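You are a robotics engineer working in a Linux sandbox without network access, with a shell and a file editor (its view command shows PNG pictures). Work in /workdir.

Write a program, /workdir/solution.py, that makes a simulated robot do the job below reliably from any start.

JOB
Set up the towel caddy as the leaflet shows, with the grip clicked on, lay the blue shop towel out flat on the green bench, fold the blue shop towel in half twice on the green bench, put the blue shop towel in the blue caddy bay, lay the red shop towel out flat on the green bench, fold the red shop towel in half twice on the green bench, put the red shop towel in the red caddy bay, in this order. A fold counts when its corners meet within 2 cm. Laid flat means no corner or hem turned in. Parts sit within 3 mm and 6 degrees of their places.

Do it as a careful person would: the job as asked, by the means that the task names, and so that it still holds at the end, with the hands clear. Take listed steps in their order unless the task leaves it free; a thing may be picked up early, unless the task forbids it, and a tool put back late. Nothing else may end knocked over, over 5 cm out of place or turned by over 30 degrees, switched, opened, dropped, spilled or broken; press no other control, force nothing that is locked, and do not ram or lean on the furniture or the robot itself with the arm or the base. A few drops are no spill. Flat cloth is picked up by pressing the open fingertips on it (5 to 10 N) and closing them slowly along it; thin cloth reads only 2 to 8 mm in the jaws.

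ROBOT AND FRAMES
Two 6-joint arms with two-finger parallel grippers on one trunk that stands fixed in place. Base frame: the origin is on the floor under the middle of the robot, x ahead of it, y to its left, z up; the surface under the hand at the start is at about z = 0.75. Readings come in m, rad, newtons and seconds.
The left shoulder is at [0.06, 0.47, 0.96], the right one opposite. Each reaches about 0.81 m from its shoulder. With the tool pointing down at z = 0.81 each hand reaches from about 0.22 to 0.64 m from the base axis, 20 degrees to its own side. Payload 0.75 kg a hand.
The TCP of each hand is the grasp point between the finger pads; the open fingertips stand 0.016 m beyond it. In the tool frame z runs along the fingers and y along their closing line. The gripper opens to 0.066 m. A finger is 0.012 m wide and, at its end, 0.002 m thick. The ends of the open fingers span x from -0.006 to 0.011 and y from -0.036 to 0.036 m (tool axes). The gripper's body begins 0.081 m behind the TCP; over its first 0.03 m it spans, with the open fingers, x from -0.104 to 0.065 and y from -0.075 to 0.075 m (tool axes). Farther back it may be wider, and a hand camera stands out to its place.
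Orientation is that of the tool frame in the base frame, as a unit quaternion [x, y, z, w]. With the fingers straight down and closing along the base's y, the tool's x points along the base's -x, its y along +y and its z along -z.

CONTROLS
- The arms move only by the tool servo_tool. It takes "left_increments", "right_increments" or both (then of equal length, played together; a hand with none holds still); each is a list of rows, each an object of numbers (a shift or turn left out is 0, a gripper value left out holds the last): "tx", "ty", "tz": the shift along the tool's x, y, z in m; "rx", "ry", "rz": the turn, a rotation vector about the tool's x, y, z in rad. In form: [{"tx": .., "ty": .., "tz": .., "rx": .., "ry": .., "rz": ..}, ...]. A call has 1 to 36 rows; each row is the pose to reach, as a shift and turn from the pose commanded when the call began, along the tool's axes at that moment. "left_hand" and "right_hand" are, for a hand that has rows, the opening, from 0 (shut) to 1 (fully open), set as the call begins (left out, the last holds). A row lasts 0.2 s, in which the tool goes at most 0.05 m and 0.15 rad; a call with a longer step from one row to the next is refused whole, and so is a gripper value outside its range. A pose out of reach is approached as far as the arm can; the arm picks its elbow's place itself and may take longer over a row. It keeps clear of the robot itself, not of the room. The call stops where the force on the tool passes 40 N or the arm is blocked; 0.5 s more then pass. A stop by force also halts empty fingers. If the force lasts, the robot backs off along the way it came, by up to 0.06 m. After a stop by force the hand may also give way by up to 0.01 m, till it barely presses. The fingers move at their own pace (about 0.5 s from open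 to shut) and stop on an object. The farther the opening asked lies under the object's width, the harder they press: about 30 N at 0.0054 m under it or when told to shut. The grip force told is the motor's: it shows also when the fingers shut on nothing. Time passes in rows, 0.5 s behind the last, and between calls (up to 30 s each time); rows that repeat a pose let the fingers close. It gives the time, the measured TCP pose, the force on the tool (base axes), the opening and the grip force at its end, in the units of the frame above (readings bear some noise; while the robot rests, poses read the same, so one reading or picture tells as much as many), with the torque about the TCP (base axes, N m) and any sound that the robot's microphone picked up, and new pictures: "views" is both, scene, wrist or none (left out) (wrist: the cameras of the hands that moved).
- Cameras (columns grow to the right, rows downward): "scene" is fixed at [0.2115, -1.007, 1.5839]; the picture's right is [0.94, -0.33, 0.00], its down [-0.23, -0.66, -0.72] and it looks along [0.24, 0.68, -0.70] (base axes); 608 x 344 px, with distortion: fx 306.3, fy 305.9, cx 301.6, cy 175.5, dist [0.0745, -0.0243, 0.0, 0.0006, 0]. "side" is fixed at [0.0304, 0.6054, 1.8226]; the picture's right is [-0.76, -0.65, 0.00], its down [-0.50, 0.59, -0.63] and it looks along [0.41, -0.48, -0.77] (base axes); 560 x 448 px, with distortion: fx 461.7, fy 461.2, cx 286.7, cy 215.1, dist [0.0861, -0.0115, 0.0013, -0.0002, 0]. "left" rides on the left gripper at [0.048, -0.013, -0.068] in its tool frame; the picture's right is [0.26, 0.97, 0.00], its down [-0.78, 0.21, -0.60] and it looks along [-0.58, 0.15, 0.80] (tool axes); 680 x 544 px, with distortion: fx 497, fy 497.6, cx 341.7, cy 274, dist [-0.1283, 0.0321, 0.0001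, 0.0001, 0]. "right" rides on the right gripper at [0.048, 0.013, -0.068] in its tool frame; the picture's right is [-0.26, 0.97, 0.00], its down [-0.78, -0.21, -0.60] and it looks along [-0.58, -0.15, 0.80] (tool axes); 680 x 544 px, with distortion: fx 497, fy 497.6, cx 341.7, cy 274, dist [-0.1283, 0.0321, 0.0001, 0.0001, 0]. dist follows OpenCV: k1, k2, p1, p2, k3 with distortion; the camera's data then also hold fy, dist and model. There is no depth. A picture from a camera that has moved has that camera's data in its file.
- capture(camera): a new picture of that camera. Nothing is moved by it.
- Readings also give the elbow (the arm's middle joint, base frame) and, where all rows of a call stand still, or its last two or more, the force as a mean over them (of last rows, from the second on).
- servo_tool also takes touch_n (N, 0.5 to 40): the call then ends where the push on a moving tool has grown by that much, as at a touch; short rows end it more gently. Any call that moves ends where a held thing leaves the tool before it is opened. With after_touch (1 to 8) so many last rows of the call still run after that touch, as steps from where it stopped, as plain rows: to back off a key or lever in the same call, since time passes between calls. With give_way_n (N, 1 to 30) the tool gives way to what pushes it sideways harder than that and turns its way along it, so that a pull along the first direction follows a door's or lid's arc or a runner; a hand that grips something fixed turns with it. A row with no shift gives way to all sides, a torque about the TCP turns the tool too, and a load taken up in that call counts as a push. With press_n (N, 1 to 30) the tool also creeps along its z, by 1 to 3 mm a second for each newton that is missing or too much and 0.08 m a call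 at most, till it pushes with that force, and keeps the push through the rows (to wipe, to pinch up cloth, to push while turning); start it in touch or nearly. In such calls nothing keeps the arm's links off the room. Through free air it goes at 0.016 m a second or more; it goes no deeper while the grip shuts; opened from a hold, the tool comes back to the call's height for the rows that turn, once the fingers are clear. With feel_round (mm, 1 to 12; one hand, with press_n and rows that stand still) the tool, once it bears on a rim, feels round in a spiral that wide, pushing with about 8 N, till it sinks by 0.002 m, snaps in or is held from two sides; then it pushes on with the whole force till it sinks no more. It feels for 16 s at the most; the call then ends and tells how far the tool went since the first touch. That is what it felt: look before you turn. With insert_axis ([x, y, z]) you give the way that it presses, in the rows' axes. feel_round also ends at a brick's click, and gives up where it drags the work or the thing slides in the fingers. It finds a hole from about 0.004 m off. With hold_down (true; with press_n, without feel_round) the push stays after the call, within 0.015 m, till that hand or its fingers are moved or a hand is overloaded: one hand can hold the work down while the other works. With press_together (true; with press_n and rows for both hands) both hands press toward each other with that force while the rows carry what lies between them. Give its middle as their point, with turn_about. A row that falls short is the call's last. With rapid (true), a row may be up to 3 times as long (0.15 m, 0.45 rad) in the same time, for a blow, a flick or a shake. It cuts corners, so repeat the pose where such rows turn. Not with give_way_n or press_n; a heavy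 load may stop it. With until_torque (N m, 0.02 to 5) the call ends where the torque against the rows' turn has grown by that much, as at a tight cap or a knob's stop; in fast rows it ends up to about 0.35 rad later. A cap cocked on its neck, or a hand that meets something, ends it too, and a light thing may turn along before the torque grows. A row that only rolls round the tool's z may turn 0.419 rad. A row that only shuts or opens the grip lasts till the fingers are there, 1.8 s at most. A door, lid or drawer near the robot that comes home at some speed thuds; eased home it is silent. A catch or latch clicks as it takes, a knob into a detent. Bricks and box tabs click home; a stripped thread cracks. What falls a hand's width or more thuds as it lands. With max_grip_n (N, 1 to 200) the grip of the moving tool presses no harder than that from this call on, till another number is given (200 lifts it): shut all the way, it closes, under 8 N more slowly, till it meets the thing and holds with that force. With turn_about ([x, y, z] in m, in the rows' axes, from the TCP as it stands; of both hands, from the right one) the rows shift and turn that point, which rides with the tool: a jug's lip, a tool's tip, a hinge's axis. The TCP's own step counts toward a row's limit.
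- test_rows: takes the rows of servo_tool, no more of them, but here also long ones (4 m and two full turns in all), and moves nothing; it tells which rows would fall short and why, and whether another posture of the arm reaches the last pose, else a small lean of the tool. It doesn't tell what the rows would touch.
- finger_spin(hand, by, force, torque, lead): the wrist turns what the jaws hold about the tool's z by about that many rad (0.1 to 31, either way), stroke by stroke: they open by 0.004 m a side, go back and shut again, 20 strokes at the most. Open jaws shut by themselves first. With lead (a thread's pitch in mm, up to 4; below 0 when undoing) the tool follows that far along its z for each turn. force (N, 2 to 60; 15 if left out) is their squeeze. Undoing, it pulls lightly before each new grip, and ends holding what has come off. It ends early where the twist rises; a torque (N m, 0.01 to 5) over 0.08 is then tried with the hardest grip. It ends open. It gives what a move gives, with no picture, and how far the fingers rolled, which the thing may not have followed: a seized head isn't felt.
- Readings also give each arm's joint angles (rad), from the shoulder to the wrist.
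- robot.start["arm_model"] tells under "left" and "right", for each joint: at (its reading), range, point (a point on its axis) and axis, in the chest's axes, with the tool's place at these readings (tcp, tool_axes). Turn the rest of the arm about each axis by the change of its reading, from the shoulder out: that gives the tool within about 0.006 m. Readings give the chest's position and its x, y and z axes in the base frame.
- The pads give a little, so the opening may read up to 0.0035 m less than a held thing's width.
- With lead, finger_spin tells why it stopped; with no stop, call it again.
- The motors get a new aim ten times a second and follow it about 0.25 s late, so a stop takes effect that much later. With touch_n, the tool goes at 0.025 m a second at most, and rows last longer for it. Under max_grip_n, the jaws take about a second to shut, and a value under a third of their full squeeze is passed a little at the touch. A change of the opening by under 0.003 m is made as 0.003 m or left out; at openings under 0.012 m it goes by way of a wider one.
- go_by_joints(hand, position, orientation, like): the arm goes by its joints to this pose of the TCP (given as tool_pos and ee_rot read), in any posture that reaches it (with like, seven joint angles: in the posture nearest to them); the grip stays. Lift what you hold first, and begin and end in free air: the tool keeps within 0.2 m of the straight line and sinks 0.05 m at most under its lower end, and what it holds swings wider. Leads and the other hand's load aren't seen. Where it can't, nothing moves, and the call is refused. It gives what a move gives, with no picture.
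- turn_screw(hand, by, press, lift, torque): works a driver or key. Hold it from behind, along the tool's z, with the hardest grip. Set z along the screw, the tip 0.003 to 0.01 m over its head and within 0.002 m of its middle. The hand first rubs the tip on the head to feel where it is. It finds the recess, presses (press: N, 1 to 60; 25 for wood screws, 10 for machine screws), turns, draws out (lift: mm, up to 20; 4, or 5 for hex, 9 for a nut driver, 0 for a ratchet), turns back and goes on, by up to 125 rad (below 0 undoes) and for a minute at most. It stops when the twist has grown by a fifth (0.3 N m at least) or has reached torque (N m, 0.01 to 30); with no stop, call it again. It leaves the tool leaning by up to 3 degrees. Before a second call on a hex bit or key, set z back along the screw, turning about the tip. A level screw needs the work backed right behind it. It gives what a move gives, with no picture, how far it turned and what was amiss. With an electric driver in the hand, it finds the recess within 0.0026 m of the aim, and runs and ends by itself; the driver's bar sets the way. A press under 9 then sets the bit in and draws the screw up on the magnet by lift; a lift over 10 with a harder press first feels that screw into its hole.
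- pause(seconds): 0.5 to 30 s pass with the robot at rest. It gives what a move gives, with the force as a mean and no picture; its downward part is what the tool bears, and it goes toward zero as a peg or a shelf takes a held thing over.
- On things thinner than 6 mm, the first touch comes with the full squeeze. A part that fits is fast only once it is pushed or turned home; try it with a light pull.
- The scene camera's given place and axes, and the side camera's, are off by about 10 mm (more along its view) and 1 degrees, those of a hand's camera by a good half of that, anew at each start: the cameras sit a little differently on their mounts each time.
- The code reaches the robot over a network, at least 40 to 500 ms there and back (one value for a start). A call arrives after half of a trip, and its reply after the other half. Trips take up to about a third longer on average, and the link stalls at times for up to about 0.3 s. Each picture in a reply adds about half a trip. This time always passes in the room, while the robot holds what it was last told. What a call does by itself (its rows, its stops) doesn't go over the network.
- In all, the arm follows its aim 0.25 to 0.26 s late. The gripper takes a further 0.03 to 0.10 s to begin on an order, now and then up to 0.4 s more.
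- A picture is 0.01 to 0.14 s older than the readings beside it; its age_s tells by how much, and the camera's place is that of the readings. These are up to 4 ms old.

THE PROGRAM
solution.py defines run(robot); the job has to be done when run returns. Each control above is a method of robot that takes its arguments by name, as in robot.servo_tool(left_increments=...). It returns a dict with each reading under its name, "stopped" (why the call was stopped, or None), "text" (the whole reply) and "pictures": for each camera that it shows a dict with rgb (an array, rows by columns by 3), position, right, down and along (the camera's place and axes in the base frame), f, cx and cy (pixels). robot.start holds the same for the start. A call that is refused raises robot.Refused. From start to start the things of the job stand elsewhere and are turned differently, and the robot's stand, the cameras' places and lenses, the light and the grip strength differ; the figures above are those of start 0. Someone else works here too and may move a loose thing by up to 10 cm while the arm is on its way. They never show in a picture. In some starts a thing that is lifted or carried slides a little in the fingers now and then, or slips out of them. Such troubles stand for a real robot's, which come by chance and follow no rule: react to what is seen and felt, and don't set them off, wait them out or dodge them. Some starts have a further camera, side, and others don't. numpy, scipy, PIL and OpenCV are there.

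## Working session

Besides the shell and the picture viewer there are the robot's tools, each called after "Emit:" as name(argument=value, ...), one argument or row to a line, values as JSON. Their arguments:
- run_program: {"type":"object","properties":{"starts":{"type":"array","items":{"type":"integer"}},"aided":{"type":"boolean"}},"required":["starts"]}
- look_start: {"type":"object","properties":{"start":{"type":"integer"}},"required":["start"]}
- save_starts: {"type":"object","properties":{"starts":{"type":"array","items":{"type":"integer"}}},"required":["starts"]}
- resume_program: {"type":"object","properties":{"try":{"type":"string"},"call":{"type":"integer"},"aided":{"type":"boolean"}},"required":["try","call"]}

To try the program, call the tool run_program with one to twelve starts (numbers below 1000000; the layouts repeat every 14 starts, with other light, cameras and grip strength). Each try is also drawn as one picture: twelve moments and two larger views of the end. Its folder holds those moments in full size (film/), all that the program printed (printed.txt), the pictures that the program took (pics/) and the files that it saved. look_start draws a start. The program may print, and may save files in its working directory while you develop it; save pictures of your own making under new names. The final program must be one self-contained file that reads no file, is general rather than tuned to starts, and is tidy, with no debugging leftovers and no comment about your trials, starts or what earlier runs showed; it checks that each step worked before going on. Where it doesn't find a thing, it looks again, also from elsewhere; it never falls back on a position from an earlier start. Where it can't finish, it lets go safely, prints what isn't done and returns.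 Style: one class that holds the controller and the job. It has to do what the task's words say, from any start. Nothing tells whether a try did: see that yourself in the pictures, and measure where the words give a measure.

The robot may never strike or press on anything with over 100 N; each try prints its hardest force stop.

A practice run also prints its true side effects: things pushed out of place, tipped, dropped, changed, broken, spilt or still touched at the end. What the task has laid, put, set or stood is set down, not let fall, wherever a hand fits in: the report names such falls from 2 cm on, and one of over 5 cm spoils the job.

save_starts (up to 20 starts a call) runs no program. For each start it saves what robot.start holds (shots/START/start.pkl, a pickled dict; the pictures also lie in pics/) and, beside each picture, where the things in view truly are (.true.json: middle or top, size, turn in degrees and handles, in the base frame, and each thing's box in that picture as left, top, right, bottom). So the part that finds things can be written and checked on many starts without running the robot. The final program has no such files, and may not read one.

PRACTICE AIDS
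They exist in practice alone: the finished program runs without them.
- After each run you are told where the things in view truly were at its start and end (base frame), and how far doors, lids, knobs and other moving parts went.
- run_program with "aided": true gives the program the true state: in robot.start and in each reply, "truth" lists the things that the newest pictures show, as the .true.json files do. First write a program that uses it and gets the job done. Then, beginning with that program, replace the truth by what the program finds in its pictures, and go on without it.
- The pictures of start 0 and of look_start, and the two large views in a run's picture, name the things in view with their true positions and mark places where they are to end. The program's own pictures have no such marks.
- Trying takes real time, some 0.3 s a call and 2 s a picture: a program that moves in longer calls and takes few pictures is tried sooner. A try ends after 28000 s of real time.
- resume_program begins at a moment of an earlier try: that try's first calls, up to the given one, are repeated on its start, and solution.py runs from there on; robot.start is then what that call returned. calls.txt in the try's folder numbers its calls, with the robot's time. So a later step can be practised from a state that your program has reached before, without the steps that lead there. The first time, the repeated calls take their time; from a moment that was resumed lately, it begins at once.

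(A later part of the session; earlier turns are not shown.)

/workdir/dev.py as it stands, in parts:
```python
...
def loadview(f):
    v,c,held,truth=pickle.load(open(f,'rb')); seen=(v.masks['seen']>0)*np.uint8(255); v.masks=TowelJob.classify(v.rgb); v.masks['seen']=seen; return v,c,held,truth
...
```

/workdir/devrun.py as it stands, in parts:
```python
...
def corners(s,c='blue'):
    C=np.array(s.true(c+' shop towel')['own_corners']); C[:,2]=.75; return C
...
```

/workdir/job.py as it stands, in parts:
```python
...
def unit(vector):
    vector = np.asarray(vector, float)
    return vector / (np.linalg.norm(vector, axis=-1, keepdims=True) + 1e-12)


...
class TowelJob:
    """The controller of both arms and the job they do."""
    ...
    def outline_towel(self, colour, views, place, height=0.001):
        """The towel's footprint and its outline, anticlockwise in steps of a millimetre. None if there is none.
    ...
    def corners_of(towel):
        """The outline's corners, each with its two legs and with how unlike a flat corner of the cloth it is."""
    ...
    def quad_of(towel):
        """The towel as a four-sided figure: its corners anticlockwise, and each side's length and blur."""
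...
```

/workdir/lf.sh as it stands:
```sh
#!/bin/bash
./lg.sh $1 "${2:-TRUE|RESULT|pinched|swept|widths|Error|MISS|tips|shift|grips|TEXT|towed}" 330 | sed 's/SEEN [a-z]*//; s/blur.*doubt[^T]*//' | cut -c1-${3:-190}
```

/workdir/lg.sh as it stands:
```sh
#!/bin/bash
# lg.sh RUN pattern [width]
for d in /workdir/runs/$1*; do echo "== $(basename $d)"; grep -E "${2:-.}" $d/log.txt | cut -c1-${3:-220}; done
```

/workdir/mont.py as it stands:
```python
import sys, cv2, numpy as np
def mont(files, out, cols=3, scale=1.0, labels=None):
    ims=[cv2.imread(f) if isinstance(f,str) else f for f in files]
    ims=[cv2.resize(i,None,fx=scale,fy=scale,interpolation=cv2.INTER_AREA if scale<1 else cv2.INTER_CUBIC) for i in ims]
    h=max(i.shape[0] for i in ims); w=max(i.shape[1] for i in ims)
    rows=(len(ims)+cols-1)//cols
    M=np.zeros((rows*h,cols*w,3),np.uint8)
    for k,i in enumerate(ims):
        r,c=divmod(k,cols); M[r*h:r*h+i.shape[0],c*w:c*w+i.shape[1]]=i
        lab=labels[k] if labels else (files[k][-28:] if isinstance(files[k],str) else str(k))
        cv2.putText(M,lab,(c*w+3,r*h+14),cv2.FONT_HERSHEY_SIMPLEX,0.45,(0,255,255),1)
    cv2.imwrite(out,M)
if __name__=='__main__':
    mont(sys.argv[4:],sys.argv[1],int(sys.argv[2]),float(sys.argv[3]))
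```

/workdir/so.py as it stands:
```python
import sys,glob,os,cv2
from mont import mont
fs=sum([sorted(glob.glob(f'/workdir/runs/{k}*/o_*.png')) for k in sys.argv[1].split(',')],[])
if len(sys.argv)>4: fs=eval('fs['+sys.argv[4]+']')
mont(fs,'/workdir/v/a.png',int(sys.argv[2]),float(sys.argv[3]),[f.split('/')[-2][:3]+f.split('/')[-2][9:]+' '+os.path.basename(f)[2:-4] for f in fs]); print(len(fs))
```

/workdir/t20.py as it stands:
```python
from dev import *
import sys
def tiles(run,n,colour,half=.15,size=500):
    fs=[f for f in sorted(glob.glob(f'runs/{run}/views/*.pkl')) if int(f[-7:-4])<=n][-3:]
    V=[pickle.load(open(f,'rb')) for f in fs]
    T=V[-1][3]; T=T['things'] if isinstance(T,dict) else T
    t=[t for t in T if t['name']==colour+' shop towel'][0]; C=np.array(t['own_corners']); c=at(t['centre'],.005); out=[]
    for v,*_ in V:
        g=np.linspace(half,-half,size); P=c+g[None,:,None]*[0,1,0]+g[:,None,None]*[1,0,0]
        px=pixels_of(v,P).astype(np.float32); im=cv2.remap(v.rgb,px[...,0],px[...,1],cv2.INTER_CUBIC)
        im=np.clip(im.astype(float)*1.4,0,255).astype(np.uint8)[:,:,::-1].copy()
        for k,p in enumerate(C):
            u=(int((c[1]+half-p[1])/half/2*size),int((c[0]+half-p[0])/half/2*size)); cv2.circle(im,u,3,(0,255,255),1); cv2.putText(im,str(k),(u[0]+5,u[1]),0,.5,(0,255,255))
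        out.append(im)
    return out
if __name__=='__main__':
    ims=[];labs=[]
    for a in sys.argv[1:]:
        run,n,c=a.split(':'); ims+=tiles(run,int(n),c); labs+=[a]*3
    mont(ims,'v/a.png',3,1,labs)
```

```bash
cd /workdir && cat > t27.py <<'E'
from dev import *
S=pickle.load(open('seen.pkl','rb'))
s=TowelJob.__new__(TowelJob)
def init(o): return abs(o[5][3,0]-(.379 if o[2]=='blue' else .478))<.004 and abs(o[5][3,1]-(.222 if o[2]=='blue' else .359))<.004
def load(o): return [loadview(f)[0] for f in o[4]]
def label(o,k):
    d=np.linalg.norm(o[5][:,:2]-k.point[:2],axis=1); i=int(d.argmin()); return (str(i) if d[i]<.012 else '-')
if __name__=='__main__':
  for o in S:
    if not init(o) or o[2]!=sys.argv[1]: continue
    V=load(o); out=[]
    for sel in (V,[v for v in V if v.hand=='left']):
        t=s.outline_towel(o[2],sel,o[5].mean(0))
        out.append(' '.join(f'{label(o,k)}:{k.doubt:.1f}' for k in s.corners_of(t)[:5]))
    print(o[0],o[1],[v.hand[0] for v in V],' | '.join(out))
E
python3 t27.py blue; python3 t27.py red
```

```text
041_start15 162 ['r', 'l', 'l'] 2:0.5 3:1.1 -:2.8 -:3.4 -:3.6 | 2:0.1 3:0.5 -:1.7 -:1.8 -:2.7
041_start16 162 ['r', 'l', 'l'] 3:2.5 2:2.5 -:3.0 -:4.5 -:4.8 | 2:0.7 3:1.1 -:2.1 -:2.1 -:2.9
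041_start17 179 ['r', 'l', 'l'] 2:2.1 3:2.4 -:2.4 -:3.7 -:4.1 | 2:0.5 3:0.8 -:1.0 -:1.8 -:2.6
041_start19 161 ['r', 'l', 'l'] 2:1.4 3:1.9 -:2.8 -:3.5 -:3.8 | 3:0.3 2:0.4 -:1.7 -:2.0 -:2.9
041_start20 168 ['r', 'l', 'l'] 2:0.9 3:1.2 0:2.0 -:2.9 -:3.1 | 2:0.3 3:0.4 -:0.6 -:1.7 -:2.8
042_start15 48 ['r', 'l', 'l'] 2:0.6 3:1.4 -:2.9 -:3.5 -:3.8 | 2:0.2 3:0.6 -:1.6 -:1.8 -:2.6
042_start16 48 ['r', 'l', 'l'] 3:2.2 2:2.3 -:2.7 -:4.4 -:4.5 | 2:0.7 3:0.8 -:1.9 -:2.1 -:2.8
042_start17 48 ['r', 'l', 'l'] 2:1.5 -:1.8 3:2.0 -:2.5 -:3.8 | 2:0.2 3:0.8 -:1.1 -:1.4 -:2.7
042_start19 48 ['r', 'l', 'l'] 2:1.0 3:1.4 -:2.7 -:3.3 -:3.4 | 2:0.2 3:0.3 -:1.8 -:1.8 -:2.8
042_start20 48 ['r', 'l', 'l'] 2:1.1 3:1.4 0:2.3 -:2.8 -:3.4 | 0:0.2 3:0.4 2:0.5 -:0.5 -:1.6
042_start21 48 ['r', 'l', 'l'] 3:1.9 2:2.0 -:2.7 -:3.7 -:3.9 | 3:0.4 2:0.6 -:1.8 -:1.9 -:2.8
042_start22 48 ['r', 'l', 'l'] -:2.2 2:2.3 3:2.6 -:3.9 -:4.3 | 3:0.4 2:0.6 -:1.7 -:1.9 -:2.8
042_start23 48 ['r', 'l', 'l'] 3:1.1 2:1.4 -:3.0 -:3.5 -:5.5 | 3:0.4 2:0.5 -:1.8 -:1.8 -:2.9
042_start26 48 ['r', 'l', 'l'] 2:2.3 -:2.7 3:2.8 -:4.1 -:4.5 | 2:0.7 3:1.0 -:1.8 -:2.0 -:2.8
042_start27 48 ['r', 'l', 'l'] 2:1.6 3:1.9 -:3.1 -:3.6 0:3.9 | 2:0.2 3:0.7 -:1.6 -:1.8 -:2.7
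043_start15 166 ['r', 'l', 'l'] 2:1.1 3:1.7 -:2.6 -:3.8 -:3.8 | 2:0.4 3:0.6 -:1.8 -:1.9 -:2.7
043_start16 166 ['r', 'l', 'l'] 3:1.8 2:2.2 -:2.8 -:4.1 -:4.2 | 3:0.5 2:0.7 -:1.9 -:1.9 -:2.9
043_start17 48 ['r', 'l', 'l'] -:1.7 2:2.0 -:2.3 3:2.4 -:3.9 | 2:0.2 3:0.6 -:1.1 -:1.4 -:2.8
043_start19 48 ['r', 'l', 'l'] 2:1.3 3:1.8 -:2.7 -:3.5 -:3.7 | 2:0.1 3:0.4 -:1.7 -:1.7 -:2.9
043_start20 48 ['r', 'l', 'l'] 3:0.7 2:0.9 0:1.6 -:3.3 -:4.2 | 0:0.3 2:0.4 3:0.4 -:0.6 -:1.8
043_start21 48 ['r', 'l', 'l'] -:2.3 2:2.6 3:2.6 -:4.0 -:4.5 | 3:0.4 2:0.6 -:1.7 -:1.8 -:2.8
043_start22 166 ['r', 'l', 'l'] -:2.3 3:2.4 2:2.5 -:3.9 -:4.5 | 3:0.4 2:0.7 -:1.8 -:1.9 -:2.8
043_start23 48 ['r', 'l', 'l'] -:2.4 3:2.5 2:2.6 -:4.2 -:4.3 | 2:0.6 3:0.7 -:1.8 -:1.9 -:2.8
043_start24 48 ['r', 'l', 'l'] 3:1.6 2:1.8 -:2.4 -:3.6 -:3.7 | 2:0.3 3:0.4 -:1.8 -:1.8 -:2.9
043_start25 48 ['r', 'l', 'l'] 2:0.8 3:1.5 -:2.4 0:3.3 -:3.4 | 2:0.1 3:0.7 -:1.0 -:1.6 -:2.7
043_start26 48 ['r', 'l', 'l'] 2:1.8 3:2.7 -:2.7 -:3.9 -:4.3 | 2:0.6 3:0.9 -:1.8 -:1.8 -:2.7
043_start27 173 ['r', 'l', 'l'] 2:2.3 3:2.4 -:2.8 -:4.1 -:4.1 | 2:0.4 3:0.5 -:1.8 -:1.9 -:2.8
041_start20 374 ['r', 'l', 'l'] 3:0.4 -:1.3 2:1.6 -:1.9 0:2.2 | 3:0.4 -:0.9 0:1.1 -:1.2 2:1.2
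041_start21 161 ['r', 'l', 'l'] 3:0.9 -:1.9 -:2.0 2:2.3 0:3.3 | 3:0.1 -:0.9 0:1.4 2:1.4 -:1.5
041_start22 176 ['r', 'l', 'l'] 3:0.7 -:2.3 0:2.5 2:2.7 -:5.5 | 3:0.4 -:1.1 0:1.2 2:1.3 -:1.6
041_start23 162 ['r', 'l', 'l'] 3:0.7 -:1.4 -:2.0 0:2.3 -:2.4 | 3:0.5 0:0.7 -:0.9 -:1.4 -:1.7
041_start26 162 ['r', 'l', 'l'] -:1.5 -:1.8 3:2.0 -:2.4 0:3.0 | 0:1.0 -:1.0 -:1.3 -:1.5 3:1.7
041_start27 272 ['r', 'l', 'l'] 3:1.1 2:1.8 -:2.1 -:2.5 0:2.8 | 3:1.1 2:1.2 -:1.3 0:1.3 -:1.5
043_start17 82 ['r', 'l', 'l'] 3:1.4 -:1.5 -:1.5 -:2.1 0:2.7 | 0:0.9 -:1.0 3:1.0 -:1.1 -:1.4
043_start19 82 ['r', 'l', 'l'] 3:0.4 -:1.7 2:1.9 -:2.0 0:2.1 | 3:0.4 -:0.8 0:0.8 -:1.2 2:1.3
043_start20 82 ['r', 'l', 'l'] 3:0.6 -:1.0 2:1.4 0:2.1 -:2.1 | 3:0.6 -:0.9 0:1.1 -:1.2 2:1.3
043_start21 82 ['r', 'l', 'l'] 3:1.1 -:1.8 -:1.9 2:2.2 0:3.6 | 3:0.4 -:0.9 -:1.2 2:1.3 0:1.5
043_start23 82 ['r', 'l', 'l'] 3:1.0 -:2.4 -:2.5 -:2.8 0:3.3 | 3:0.6 -:1.2 -:1.2 0:1.4 -:1.9
043_start24 82 ['r', 'l', 'l'] 3:0.7 -:1.4 2:1.6 -:2.2 0:2.5 | 3:0.5 -:0.9 2:1.2 0:1.3 -:1.5
043_start25 82 ['r', 'l', 'l'] -:0.9 3:1.1 2:1.4 0:2.0 -:2.1 | 0:0.6 3:0.8 -:0.8 -:1.2 2:1.3
043_start26 82 ['r', 'l', 'l'] -:1.3 -:1.7 3:1.7 -:2.3 0:2.6 | 0:1.0 -:1.1 -:1.2 -:1.3 3:1.5
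```

```bash
cd /workdir && cat > t28.py <<'E'
from t27 import *
for o in S:
    if init(o) or o[2]!='red' or o[3]>.62: continue
    V=load(o); out=[]
    for sel in (V,[v for v in V if v.hand=='left']):
        t=s.outline_towel(o[2],sel,o[5].mean(0))
        out.append(' '.join(f'{label(o,k)}:{k.doubt:.1f}' for k in s.corners_of(t)[:5]))
    print(o[0],o[1],round(o[3],2),(t.centre[:2]*1000).round(),' | '.join(out))
E
python3 t28.py
```

```text
041_start20 392 0.3 [434.  17.] 3:0.5 0:0.9 -:1.1 -:2.5 -:3.4 | 0:0.4 3:0.4 -:0.7 -:1.6 -:2.0
041_start21 179 0.33 [438.  19.] 3:1.0 -:1.4 2:1.6 -:2.3 0:4.0 | 3:0.6 -:0.8 2:1.4 -:1.7 -:3.2
041_start22 194 0.3 [429.  17.] 3:1.6 -:1.9 2:2.2 -:3.9 -:4.9 | 3:1.1 -:1.3 -:2.5 2:2.6 -:3.2
041_start22 212 0.3 [365.   2.] 3:1.8 2:1.8 -:2.0 -:2.4 0:3.9 | 3:0.8 -:0.9 -:1.0 2:1.5 0:2.0
041_start23 180 0.3 [429.  18.] 3:1.1 -:1.4 2:1.7 -:3.2 -:4.1 | -:0.6 3:0.9 2:1.7 -:2.3 -:3.1
041_start23 198 0.33 [370.  -9.] -:0.7 3:0.9 2:0.9 -:2.1 0:2.4 | -:0.4 3:0.6 -:1.0 2:1.5 0:2.0
041_start26 180 0.33 [441.  20.] 0:1.1 -:1.4 3:1.5 2:1.8 -:4.2 | 0:0.9 -:1.2 3:1.2 2:1.4 -:2.4
041_start26 199 0.33 [440.  22.] 3:1.5 -:1.6 2:2.2 -:2.5 -:2.9 | -:1.3 -:1.5 3:1.6 -:1.8 2:2.6
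041_start27 290 0.32 [439.  18.] 3:1.1 -:1.3 2:2.0 0:2.3 -:3.8 | 3:0.8 -:1.0 0:1.3 2:1.5 -:2.7
043_start17 98 0.32 [510. 292.] 3:1.6 -:1.7 -:1.9 0:2.5 -:5.1 | 0:0.7 -:1.0 3:1.0 -:1.0 -:2.2
043_start17 116 0.38 [430.  21.] 3:0.3 -:0.9 2:1.9 0:3.0 -:3.2 | 3:0.3 -:0.9 -:1.6 2:1.8 -:2.1
043_start17 134 0.42 [354.  -2.] 3:1.0 0:1.2 2:1.3 -:2.2 -:2.9 | 0:1.1 3:1.2 2:1.3 -:1.7 -:2.4
043_start17 153 0.42 [349.  -7.] 3:0.6 0:1.2 2:1.5 -:2.2 -:2.5 | 3:1.2 0:1.2 2:1.3 -:1.5 -:2.2
043_start19 98 0.32 [508. 288.] 3:0.8 -:1.9 -:2.1 0:2.3 -:5.4 | 3:0.3 -:0.8 -:1.0 0:1.2 -:1.4
043_start19 116 0.39 [432.  23.] 3:0.2 -:1.6 2:2.1 -:2.4 -:3.5 | 3:0.1 -:0.7 2:1.2 0:1.7 -:1.9
043_start19 134 0.43 [353.  -1.] 3:0.3 -:1.1 -:1.7 2:1.7 -:1.7 | 3:0.4 2:0.9 -:1.1 -:1.2 -:1.2
043_start19 157 0.58 [346.   8.] 2:0.5 -:1.1 -:2.6 -:2.7 -:2.7 | -:0.8 0:1.2 -:1.6 -:1.7 -:1.9
043_start20 98 0.31 [512. 290.] 3:0.2 -:1.4 -:1.9 -:2.2 -:4.7 | 0:0.1 3:0.4 -:0.8 -:1.2 -:2.5
043_start20 116 0.37 [401. -14.] 3:0.3 -:0.9 0:1.0 -:1.5 2:1.7 | 0:0.2 3:0.3 -:0.7 -:0.7 2:1.0
043_start21 98 0.31 [512. 281.] 3:1.5 -:1.8 -:2.3 -:3.5 0:3.8 | 3:0.2 -:1.3 -:1.4 -:1.4 -:2.3
043_start21 116 0.35 [401. -12.] 3:0.7 0:1.6 -:1.9 -:1.9 2:2.1 | 3:0.4 -:0.6 -:0.9 -:1.2 -:1.6
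043_start23 98 0.33 [506. 288.] 3:1.0 -:1.6 0:2.9 -:5.5 -:6.4 | 0:0.3 3:0.4 -:0.6 -:1.4 -:2.4
043_start23 114 0.38 [389.  89.] 3:0.5 2:1.1 0:1.5 -:2.0 -:2.4 | 3:0.3 -:1.1 2:1.1 0:1.3 -:1.5
043_start23 132 0.4 [351.  19.] 3:0.6 -:0.8 -:1.0 2:1.8 -:2.9 | 3:0.6 -:0.9 -:1.1 2:1.6 -:2.5
043_start23 151 0.4 [352.  20.] 3:0.7 -:1.6 -:1.6 2:1.6 -:2.4 | 3:0.5 -:1.3 2:1.3 -:1.7 -:2.2
043_start24 98 0.32 [402.  24.] -:0.2 3:1.0 2:2.3 -:2.5 0:3.1 | -:0.1 -:0.1 3:0.9 0:1.5 -:2.1
043_start24 116 0.39 [432. -15.] -:0.3 3:0.7 -:1.2 -:2.8 -:2.9 | -:0.0 -:0.0 3:1.0 -:1.8 -:2.1
043_start25 98 0.37 [383.  92.] -:1.1 2:1.4 0:1.6 -:2.4 3:2.5 | 2:0.2 -:0.4 0:1.2 -:1.5 3:1.8
043_start25 116 0.39 [344.  23.] -:0.5 -:1.2 2:1.5 3:2.0 -:2.5 | -:0.6 2:1.0 -:1.2 -:1.8 3:2.0
043_start25 149 0.44 [397. 100.] 1:0.6 -:1.1 -:2.2 -:3.4 -:3.5 | 1:0.3 -:1.0 -:1.9 -:2.3 -:2.8
043_start26 98 0.32 [509. 289.] 3:1.9 -:2.0 -:2.1 0:2.5 -:3.2 | 0:0.7 -:1.1 -:1.4 3:1.6 -:2.0
043_start26 114 0.38 [389.  93.] 3:0.4 2:1.1 0:1.6 -:1.9 -:2.5 | 3:0.6 -:0.8 2:1.1 0:1.4 -:1.7
043_start26 132 0.4 [344.  14.] -:0.5 3:0.7 2:1.9 -:2.9 -:3.0 | -:0.3 3:0.4 2:1.0 -:2.1 -:2.4
043_start26 151 0.4 [346.  24.] 3:0.5 2:1.4 -:2.3 -:3.2 0:3.2 | 3:0.2 2:1.5 -:2.4 -:2.6 0:2.7
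049_start17 124 0.37 [430.  22.] 3:0.2 -:1.1 2:2.0 0:2.7 -:2.9 | 3:0.1 -:0.9 -:1.4 2:1.7 -:2.0
049_start17 142 0.35 [430. -20.] 2:1.1 -:2.4 -:3.2 -:3.4 -:4.2 | -:1.0 -:1.5 -:1.5 0:1.7 -:2.1
```

```bash
cd /workdir && python3 t20.py 043_start19:82:red 043_start19:116:red 043_start15:166:blue && ls runs/043_start19/*.png
```

```text
runs/043_start19/film.png
runs/043_start19/o_048.png
runs/043_start19/o_066.png
runs/043_start19/o_082.png
runs/043_start19/o_098.png
runs/043_start19/o_116.png
runs/043_start19/o_134.png
runs/043_start19/o_157.png
```

View /workdir/v/a.png

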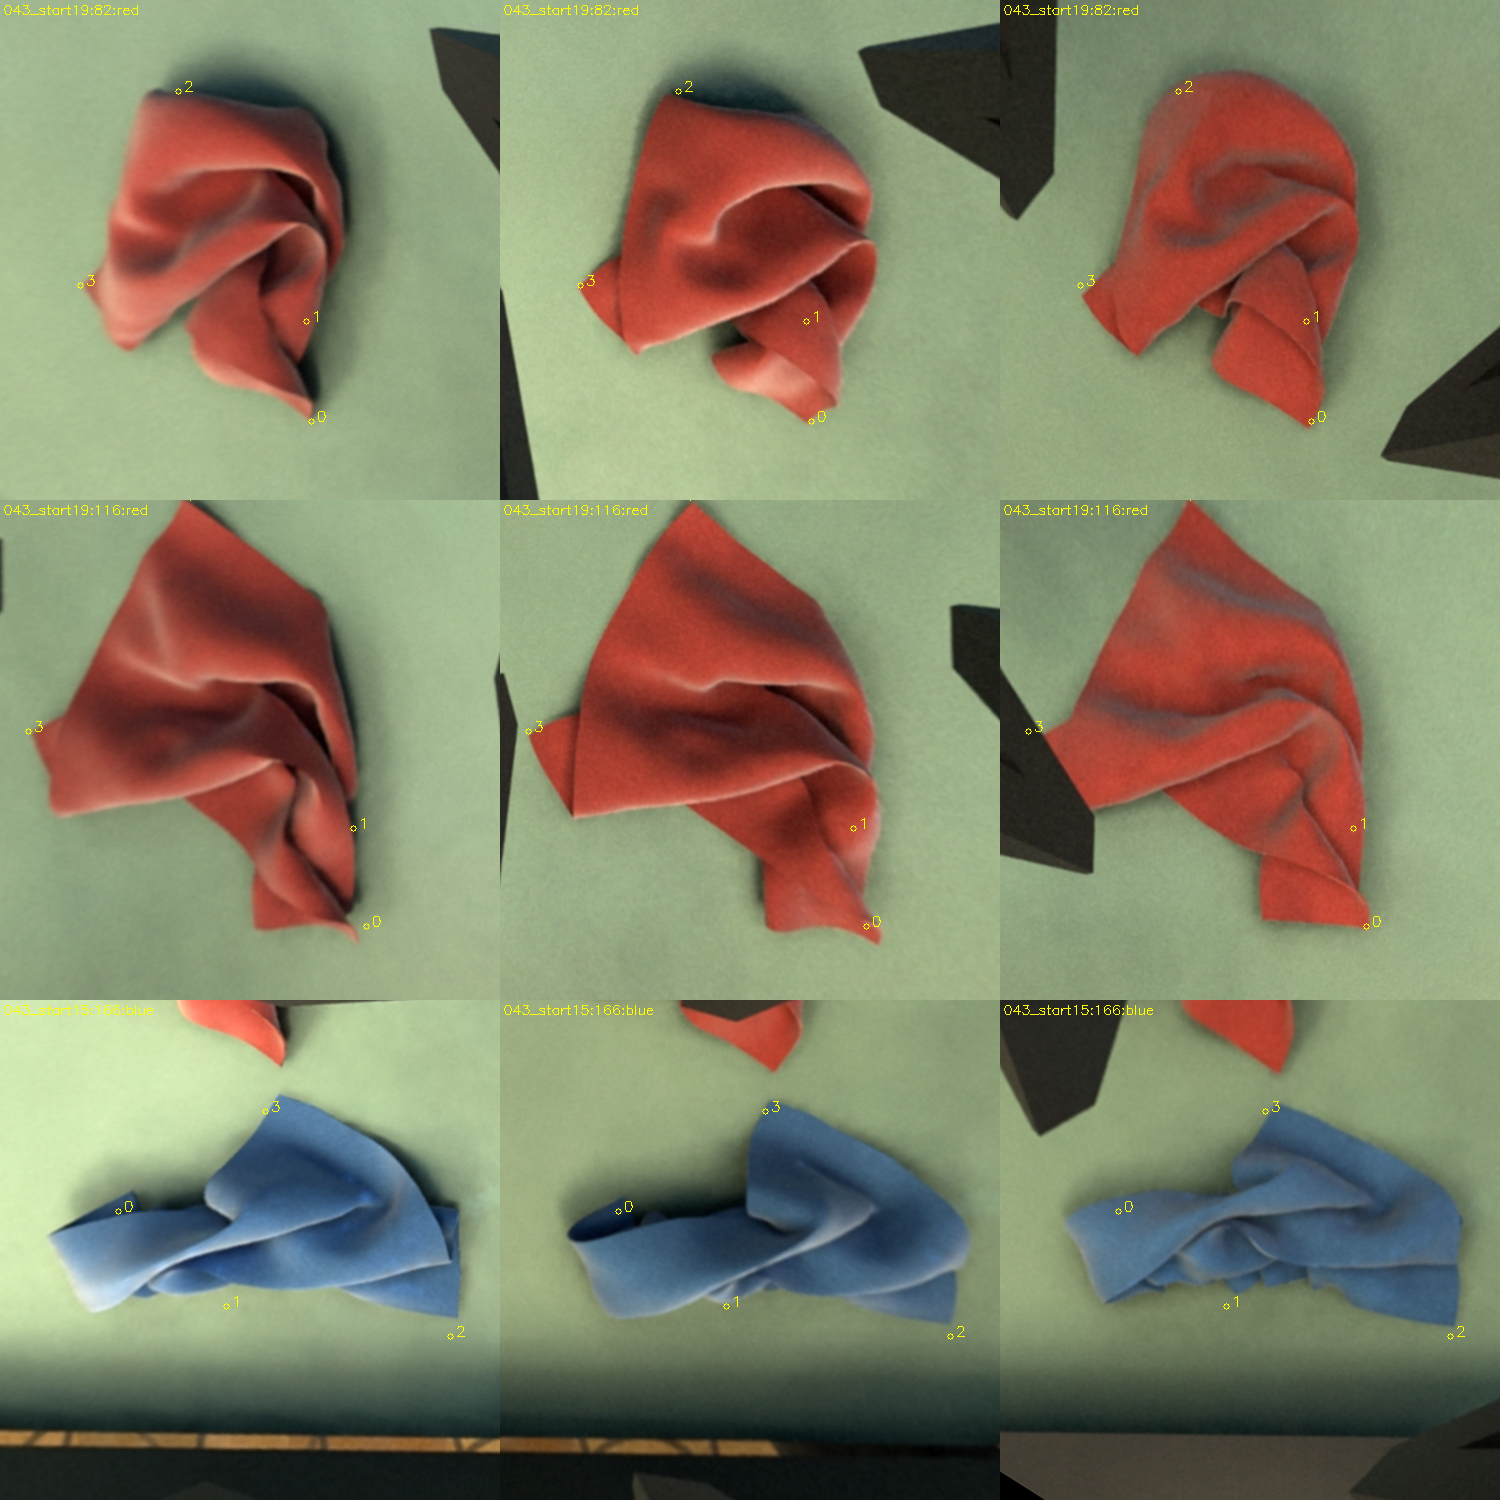

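```bash
cd /workdir && python3 so.py 049,050,043_start16,043_start22 6 0.62 && ./lg.sh 049 "corner|towed|stretch|pinched|hanging|MISS" 200
```

```text
18
== 049_start17
[124 192s] corner 2 rank [2] doubt 2.0 off [3.0, 4.0, -11.0]
[124 192s] corner 3 rank [0] doubt 0.255 off [4.0, 1.0, -2.0]
[124 192s] stretch [2, 3] 1 6
[132 206s] towed [[[-3.0, -0.831, -2.0], [492.3, 107.6, 751.2]], [[-1.2, 2.6, 2.2], [494.0, -139.0, 751.2]]]
[142 222s] saved stretched call 142 21:34:10
[142 222s] corner 2 rank [0] doubt 1.2 off [6.0, 11.0, -4.0]
[142 222s] corner 3 rank [2] doubt 3.3 off [-8.0, -9.0, -5.0]
[150 232s] pinched [[[-1.7, 0.877, -3.2], 0.0031, 0.2], [[-0.547, -1.3, 0.997], 0.0015, 0.2]]
[151 235s] hanging [0.0026, 0.0015]
[153 236s] TRUE hanging [[225, 133, 82], [231, -128, 84], [227, -145, 300], [230, 115, 318]] 0.11 1.1 maxd 353
[154 240s] MISS None {'left': [-3.0, -5.0, 2.0], 'right': [-3.0, 5.0, 2.0]}
```

View /workdir/v/a.png

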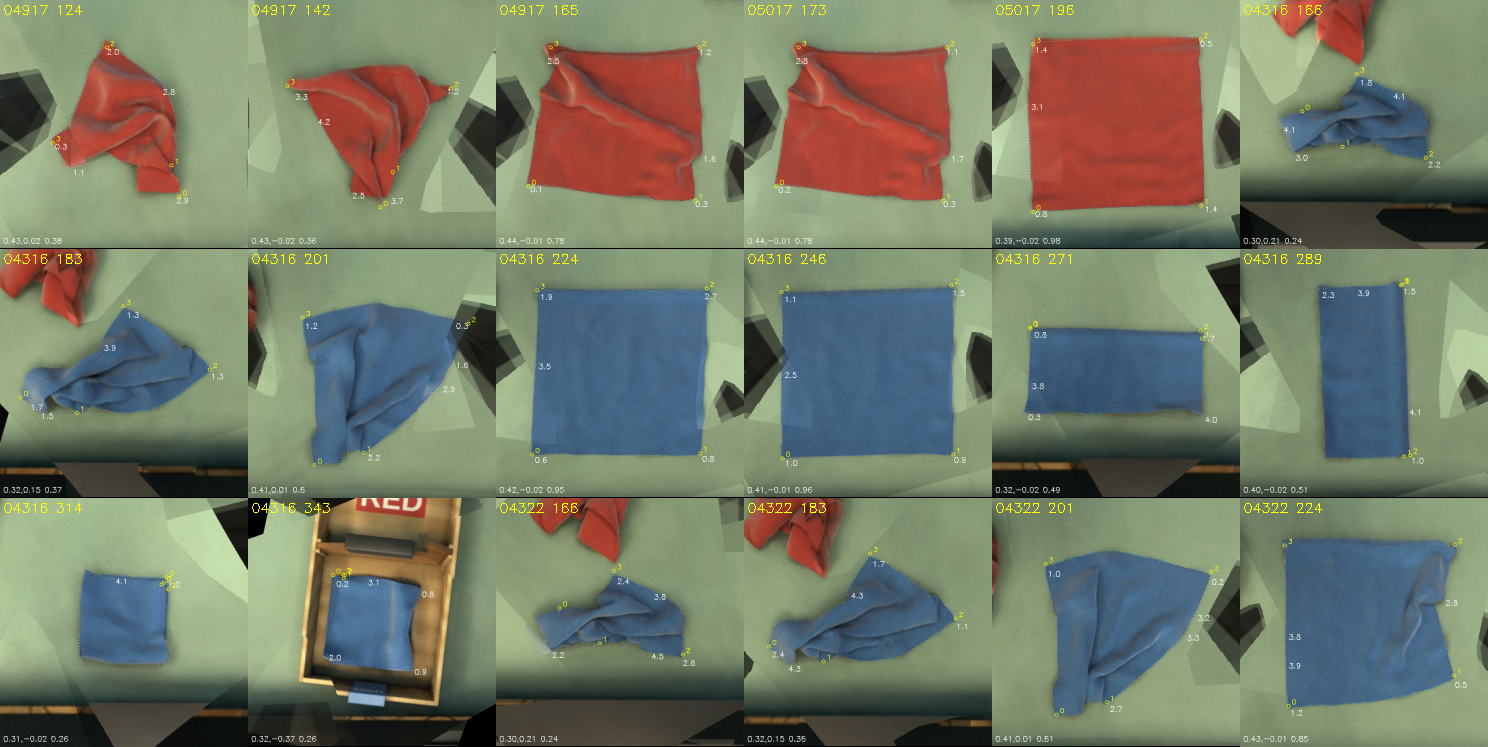

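```bash
cd /workdir && for k in 15 16 27; do echo == $k; grep -E "RESULT 2|scooped|carried|in bay|swept|width " runs/043_start$k/log.txt | tail -6 | cut -c1-170; grep SEEN runs/043_start$k/log.txt | tail -2 | sed 's/blur.*doubt[^T]*//' | cut -c1-200; done; sed -n '/def survey/,/def /p;/def track_caddy/,/^$/p;/def place_caddy/,/^$/p' src/p5_caddy.py
```

```text
== 15
[327 587s] RESULT 2 [29, 29]
[341 610s] swept [[[-1.4, 0.903, 0.0776], 0.0043]]
[342 610s] TRUE scooped [[378, -68, 1], [370, -44, 1], [357, -58, 1], [384, -70, 4]] 0.22 0.793 maxd 30
[347 618s] TRUE carried [[349, -203, 58], [340, -211, 67], [333, -251, 75], [345, -196, 55]] 0.09 0.94 maxd 60
[347 618s] width 0.0039
[349 624s] TRUE in bay [[363, -318, 7], [352, -332, 7], [330, -375, 7], [359, -312, 10]] 0.21 0.804 maxd 69
[327 587s] SEEN blue area 0.265 sides [141, 131, 129, 133] TRUE [[[370, -74, 1], [364, -49, 1], [350, -62, 2], [375, -76, 5]], 0.26, 0.79, 'maxd', 29]
[356 634s] SEEN blue area 0.25 sides [135, 131, 123, 145] TRUE [[[364, -305, 7], [351, -320, 7], [328, -366, 7], [360, -300, 11]], 0.25, 0.804, 'maxd', 73]
== 16
[314 515s] RESULT 2 [20, 20]
[328 536s] swept [[[-2.5, 1.4, 0.449], 0.0065]]
[329 536s] TRUE scooped [[378, -89, 1], [365, -80, 2], [358, -91, 3], [370, -84, 5]] 0.21 0.785 maxd 20
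[334 543s] TRUE carried [[408, -189, 56], [403, -199, 70], [397, -237, 66], [408, -189, 74]] 0.08 0.933 maxd 50
[334 543s] width 0.0059
[336 548s] TRUE in bay [[398, -308, 7], [392, -325, 8], [397, -327, 7], [398, -324, 9]] 0.21 0.794 maxd 19
[314 515s] SEEN blue area 0.265 sides [129, 134, 132, 142] TRUE [[[381, -90, 1], [369, -82, 2], [361, -93, 2], [372, -86, 6]], 0.26, 0.774, 'maxd', 20]
[343 558s] SEEN blue area 0.248 sides [138, 128, 137, 124] TRUE [[[397, -303, 7], [392, -320, 8], [397, -322, 7], [398, -319, 9]], 0.26, 0.787, 'maxd', 19]
== 27
[335 551s] RESULT 2 [29, 29]
[350 572s] swept [[[-2.2, 1.2, 1.2], 0.0069]]
[351 572s] TRUE scooped [[376, -76, 1], [367, -48, 1], [363, -67, 1], [379, -72, 2]] 0.21 0.794 maxd 29
[356 579s] TRUE carried [[377, -195, 50], [367, -201, 63], [356, -242, 64], [376, -192, 53]] 0.1 0.937 maxd 55
[356 579s] width 0.0033
[358 584s] TRUE in bay [[373, -307, 7], [360, -319, 11], [362, -325, 11], [369, -303, 11]] 0.21 0.803 maxd 23
[335 551s] SEEN blue area 0.259 sides [148, 126, 132, 130] TRUE [[[377, -78, 1], [370, -50, 1], [365, -67, 1], [380, -75, 3]], 0.26, 0.789, 'maxd', 29]
[365 594s] SEEN blue area 0.249 sides [129, 131, 140, 130] TRUE [[[371, -290, 7], [358, -303, 8], [361, -310, 8], [367, -286, 9]], 0.25, 0.792, 'maxd', 25]
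    def place_caddy(self, pose):
        self.caddy = (at(pose[0], 0), turn([0, 0, bearing(pose[1][:, 0])]))

    def track_caddy(self, view, reaches=(16, 8, 4, 3)):
        """Brings the caddy's place up to date from a view. Tells whether enough of it showed."""
        fit = self.fit_model(view, self.caddy, self.caddy_edges, reaches, [0.003, 0.003, 1e-5, 1e-4, 1e-4, 0.01])
        if not fit or fit.support < max(40, 0.6 * fit.traced):
            return False
        self.place_caddy(fit.pose)
        return True

    def survey(self, places):
        """Views of places in and round the caddy, with the caddy's own place checked first."""
        for _ in range(3):
            views = list(filter(None, (self.view_caddy(*place) for place in places)))
            sights = [sight for view in views for sight in [self.sight_caddy(view, self.caddy, 0)] if sight]
            sight = max(sights, key=lambda sight: sight.support, default=None)
            if sight and sight.support > 90 and self.track_caddy(sight.view):
                return views
            self.place_caddy(self.find_caddy().pose)
        raise JobError("the caddy is not to be seen")

    def sight_part(self, part, view, guess, spread, reaches=(24, 12, 6, 4, 3), any_colour=False):
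```

```bash
cd /workdir && cat > t29.py <<'E'
from t27 import *
for o in S:
    if o[3]<.8: continue
    V=load(o); t=s.outline_towel(o[2],V,o[5].mean(0)); q=s.quad_of(t); C=o[5]
    # lines of the sides
    L=[]
    for k in range(4):
        a,b=q.corners[k],q.corners[(k+1)%4]; e=unit(b-a); n=np.cross(e,UP); al=(t.outline-a)@e; ac=(t.outline-a)@n
        m=(al>.03)&(al<np.linalg.norm(b-a)-.03)&(np.abs(ac)<.05); p=np.polyfit(al[m],ac[m],1); L.append((a+n*p[1],unit(e+n*p[0]),np.abs(np.polyval(p,al[m])-ac[m]).max()))
    X=[L[k][0]+L[k][1]*np.cross(L[k-1][0]-L[k][0],L[k-1][1])[2]/np.cross(L[k][1],L[k-1][1])[2] for k in range(4)]
    lack=[np.linalg.norm(t.outline-x,axis=1).min() for x in X]
    near=[int(np.linalg.norm(C[:,:2]-c[:2],axis=1).argmin()) for c in q.corners]
    off=(C[near,:2]-q.corners[:,:2]); off=off-np.median(off,0)
    f=lambda x:(np.array(x)*1000).round().astype(int)
    print(o[0][:3]+o[0][9:],o[1],round(t.area/SIDE**2,3),'sides',f(q.sides),'lack',f(lack),'bent',f([l[2] for l in L]),'tipoff',f(np.linalg.norm(off,axis=1)),'z',f(C[near,2]),'blur',q.blurs.round().astype(int))
E
python3 t29.py
```

```text
04120 226 0.95 sides [263 262 261 262] lack [ 2  6  6 13] bent [5 1 3 1] tipoff [2 5 2 3] z [ 1 16  8 11] blur [1 1 1 1]
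04120 262 0.955 sides [269 266 268 270] lack [5 1 4 1] bent [1 2 3 2] tipoff [2 1 2 2] z [1 4 6 8] blur [1 0 2 1]
04123 228 0.856 sides [281 210 275 202] lack [39 12  8  4] bent [24  4  3  1] tipoff [75  1  3  1] z [ 2  8 11 11] blur [2 2 1 3]
04215 88 0.95 sides [264 262 264 267] lack [1 6 4 8] bent [3 1 2 1] tipoff [3 5 6 2] z [ 1  3 11 13] blur [1 1 1 1]
04215 110 0.965 sides [271 267 267 267] lack [2 0 2 9] bent [2 2 1 1] tipoff [4 5 5 1] z [ 1  1  9 15] blur [0 0 1 1]
04216 88 0.951 sides [266 259 268 272] lack [1 5 5 1] bent [3 1 1 6] tipoff [3 0 2 0] z [ 2  2  2 14] blur [2 3 2 1]
04216 110 0.945 sides [272 271 258 270] lack [1 4 0 3] bent [14  2  2  1] tipoff [2 3 2 3] z [8 3 2 1] blur [0 2 2 2]
04217 88 0.871 sides [257 227 271 265] lack [10 13  6  1] bent [15 16  1  1] tipoff [5 2 3 2] z [1 1 1 1] blur [1 2 2 1]
04217 110 0.875 sides [267 226 271 263] lack [11  8  7  1] bent [ 9 16  1  1] tipoff [3 3 4 2] z [1 1 1 1] blur [1 2 3 2]
04219 88 0.934 sides [262 252 272 267] lack [2 6 1 6] bent [5 2 3 1] tipoff [2 2 2 1] z [1 1 1 1] blur [2 2 4 1]
04219 110 0.968 sides [272 269 275 265] lack [3 1 3 3] bent [1 1 1 1] tipoff [3 1 2 1] z [2 4 2 1] blur [2 1 2 1]
04220 88 0.949 sides [260 262 272 266] lack [2 5 5 5] bent [5 2 3 1] tipoff [5 2 3 0] z [ 1 15  4  3] blur [2 2 1 1]
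04220 110 0.957 sides [271 259 275 268] lack [2 1 3 3] bent [3 2 2 1] tipoff [3 2 1 2] z [1 2 3 2] blur [1 1 2 1]
04221 88 0.952 sides [264 260 265 267] lack [2 5 5 6] bent [6 1 2 1] tipoff [2 0 3 2] z [ 1  4  1 10] blur [3 1 2 1]
04221 110 0.959 sides [272 261 266 269] lack [3 0 5 5] bent [2 1 1 1] tipoff [2 2 4 3] z [1 2 1 9] blur [2 1 2 1]
04222 88 0.948 sides [262 260 262 266] lack [3 7 5 8] bent [4 3 1 1] tipoff [1 1 4 5] z [1 1 2 9] blur [3 1 3 2]
04222 110 0.951 sides [269 271 259 268] lack [5 2 2 4] bent [1 1 3 1] tipoff [2 2 2 5] z [12  1  2  2] blur [1 3 1 3]
04223 88 0.938 sides [265 261 258 267] lack [ 2  6  1 10] bent [3 2 1 1] tipoff [3 2 4 3] z [ 2  2 17  9] blur [1 2 2 1]
04223 110 0.957 sides [272 269 262 266] lack [3 1 0 9] bent [2 2 2 2] tipoff [3 2 3 2] z [ 2  2 14 10] blur [1 2 3 1]
04226 88 0.956 sides [264 264 263 269] lack [1 5 5 7] bent [3 2 1 1] tipoff [2 6 2 6] z [ 1 11  3 11] blur [3 4 3 3]
04226 110 0.96 sides [270 265 266 267] lack [2 1 4 7] bent [3 1 1 1] tipoff [2 3 3 5] z [ 1  3  2 11] blur [2 4 3 3]
04227 88 0.953 sides [264 261 262 267] lack [2 7 5 8] bent [5 2 1 1] tipoff [1 1 4 3] z [ 1  1  3 11] blur [2 1 3 1]
04227 110 0.973 sides [272 268 266 268] lack [3 0 4 7] bent [1 1 1 1] tipoff [2 2 4 3] z [ 1  2  2 11] blur [2 1 3 1]
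04315 223 0.953 sides [268 259 267 267] lack [0 6 3 7] bent [2 1 1 1] tipoff [3 4 4 4] z [2 1 1 8] blur [0 2 1 1]
04315 259 0.961 sides [268 265 274 272] lack [4 1 1 1] bent [1 3 1 2] tipoff [4 5 4 3] z [2 1 1 4] blur [0 0 1 1]
04316 224 0.942 sides [269 263 274 262] lack [1 5 1 3] bent [1 2 2 1] tipoff [3 3 4 1] z [2 1 2 1] blur [2 1 3 1]
04316 246 0.954 sides [263 272 269 272] lack [0 1 0 2] bent [7 1 2 1] tipoff [3 3 3 3] z [1 2 1 1] blur [0 1 1 1]
04322 224 0.842 sides [260 268 209 275] lack [ 7  6 10  1] bent [ 1  7 13  2] tipoff [3 2 3 4] z [1 2 1 3] blur [1 2 3 9]
04327 231 0.949 sides [269 257 271 264] lack [2 6 6 3] bent [2 2 1 1] tipoff [3 1 2 1] z [2 1 1 1] blur [3 1 4 1]
04327 267 0.961 sides [274 266 272 264] lack [4 1 2 2] bent [2 2 2 1] tipoff [3 2 2 2] z [2 1 1 1] blur [2 1 3 1]
04415 267 0.964 sides [270 264 275 272] lack [4 1 1 1] bent [1 2 1 2] tipoff [4 4 5 2] z [2 1 1 4] blur [0 1 1 1]
04515 267 0.965 sides [270 265 274 272] lack [3 1 1 0] bent [1 2 1 2] tipoff [4 3 5 3] z [2 1 1 4] blur [0 1 1 1]
05017 196 0.984 sides [264 273 267 268] lack [8 4 4 1] bent [2 2 2 1] tipoff [3 3 3 3] z [ 1  1 11  1] blur [0 0 0 3]
05117 191 0.896 sides [273 271 251 246] lack [4 6 6 7] bent [ 1  2  3 13] tipoff [ 3  1  1 11] z [1 4 1 1] blur [0 1 2 1]
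05117 209 0.908 sides [273 265 250 258] lack [3 4 1 1] bent [1 2 2 9] tipoff [ 3  1  3 13] z [1 5 1 1] blur [0 0 1 1]
```

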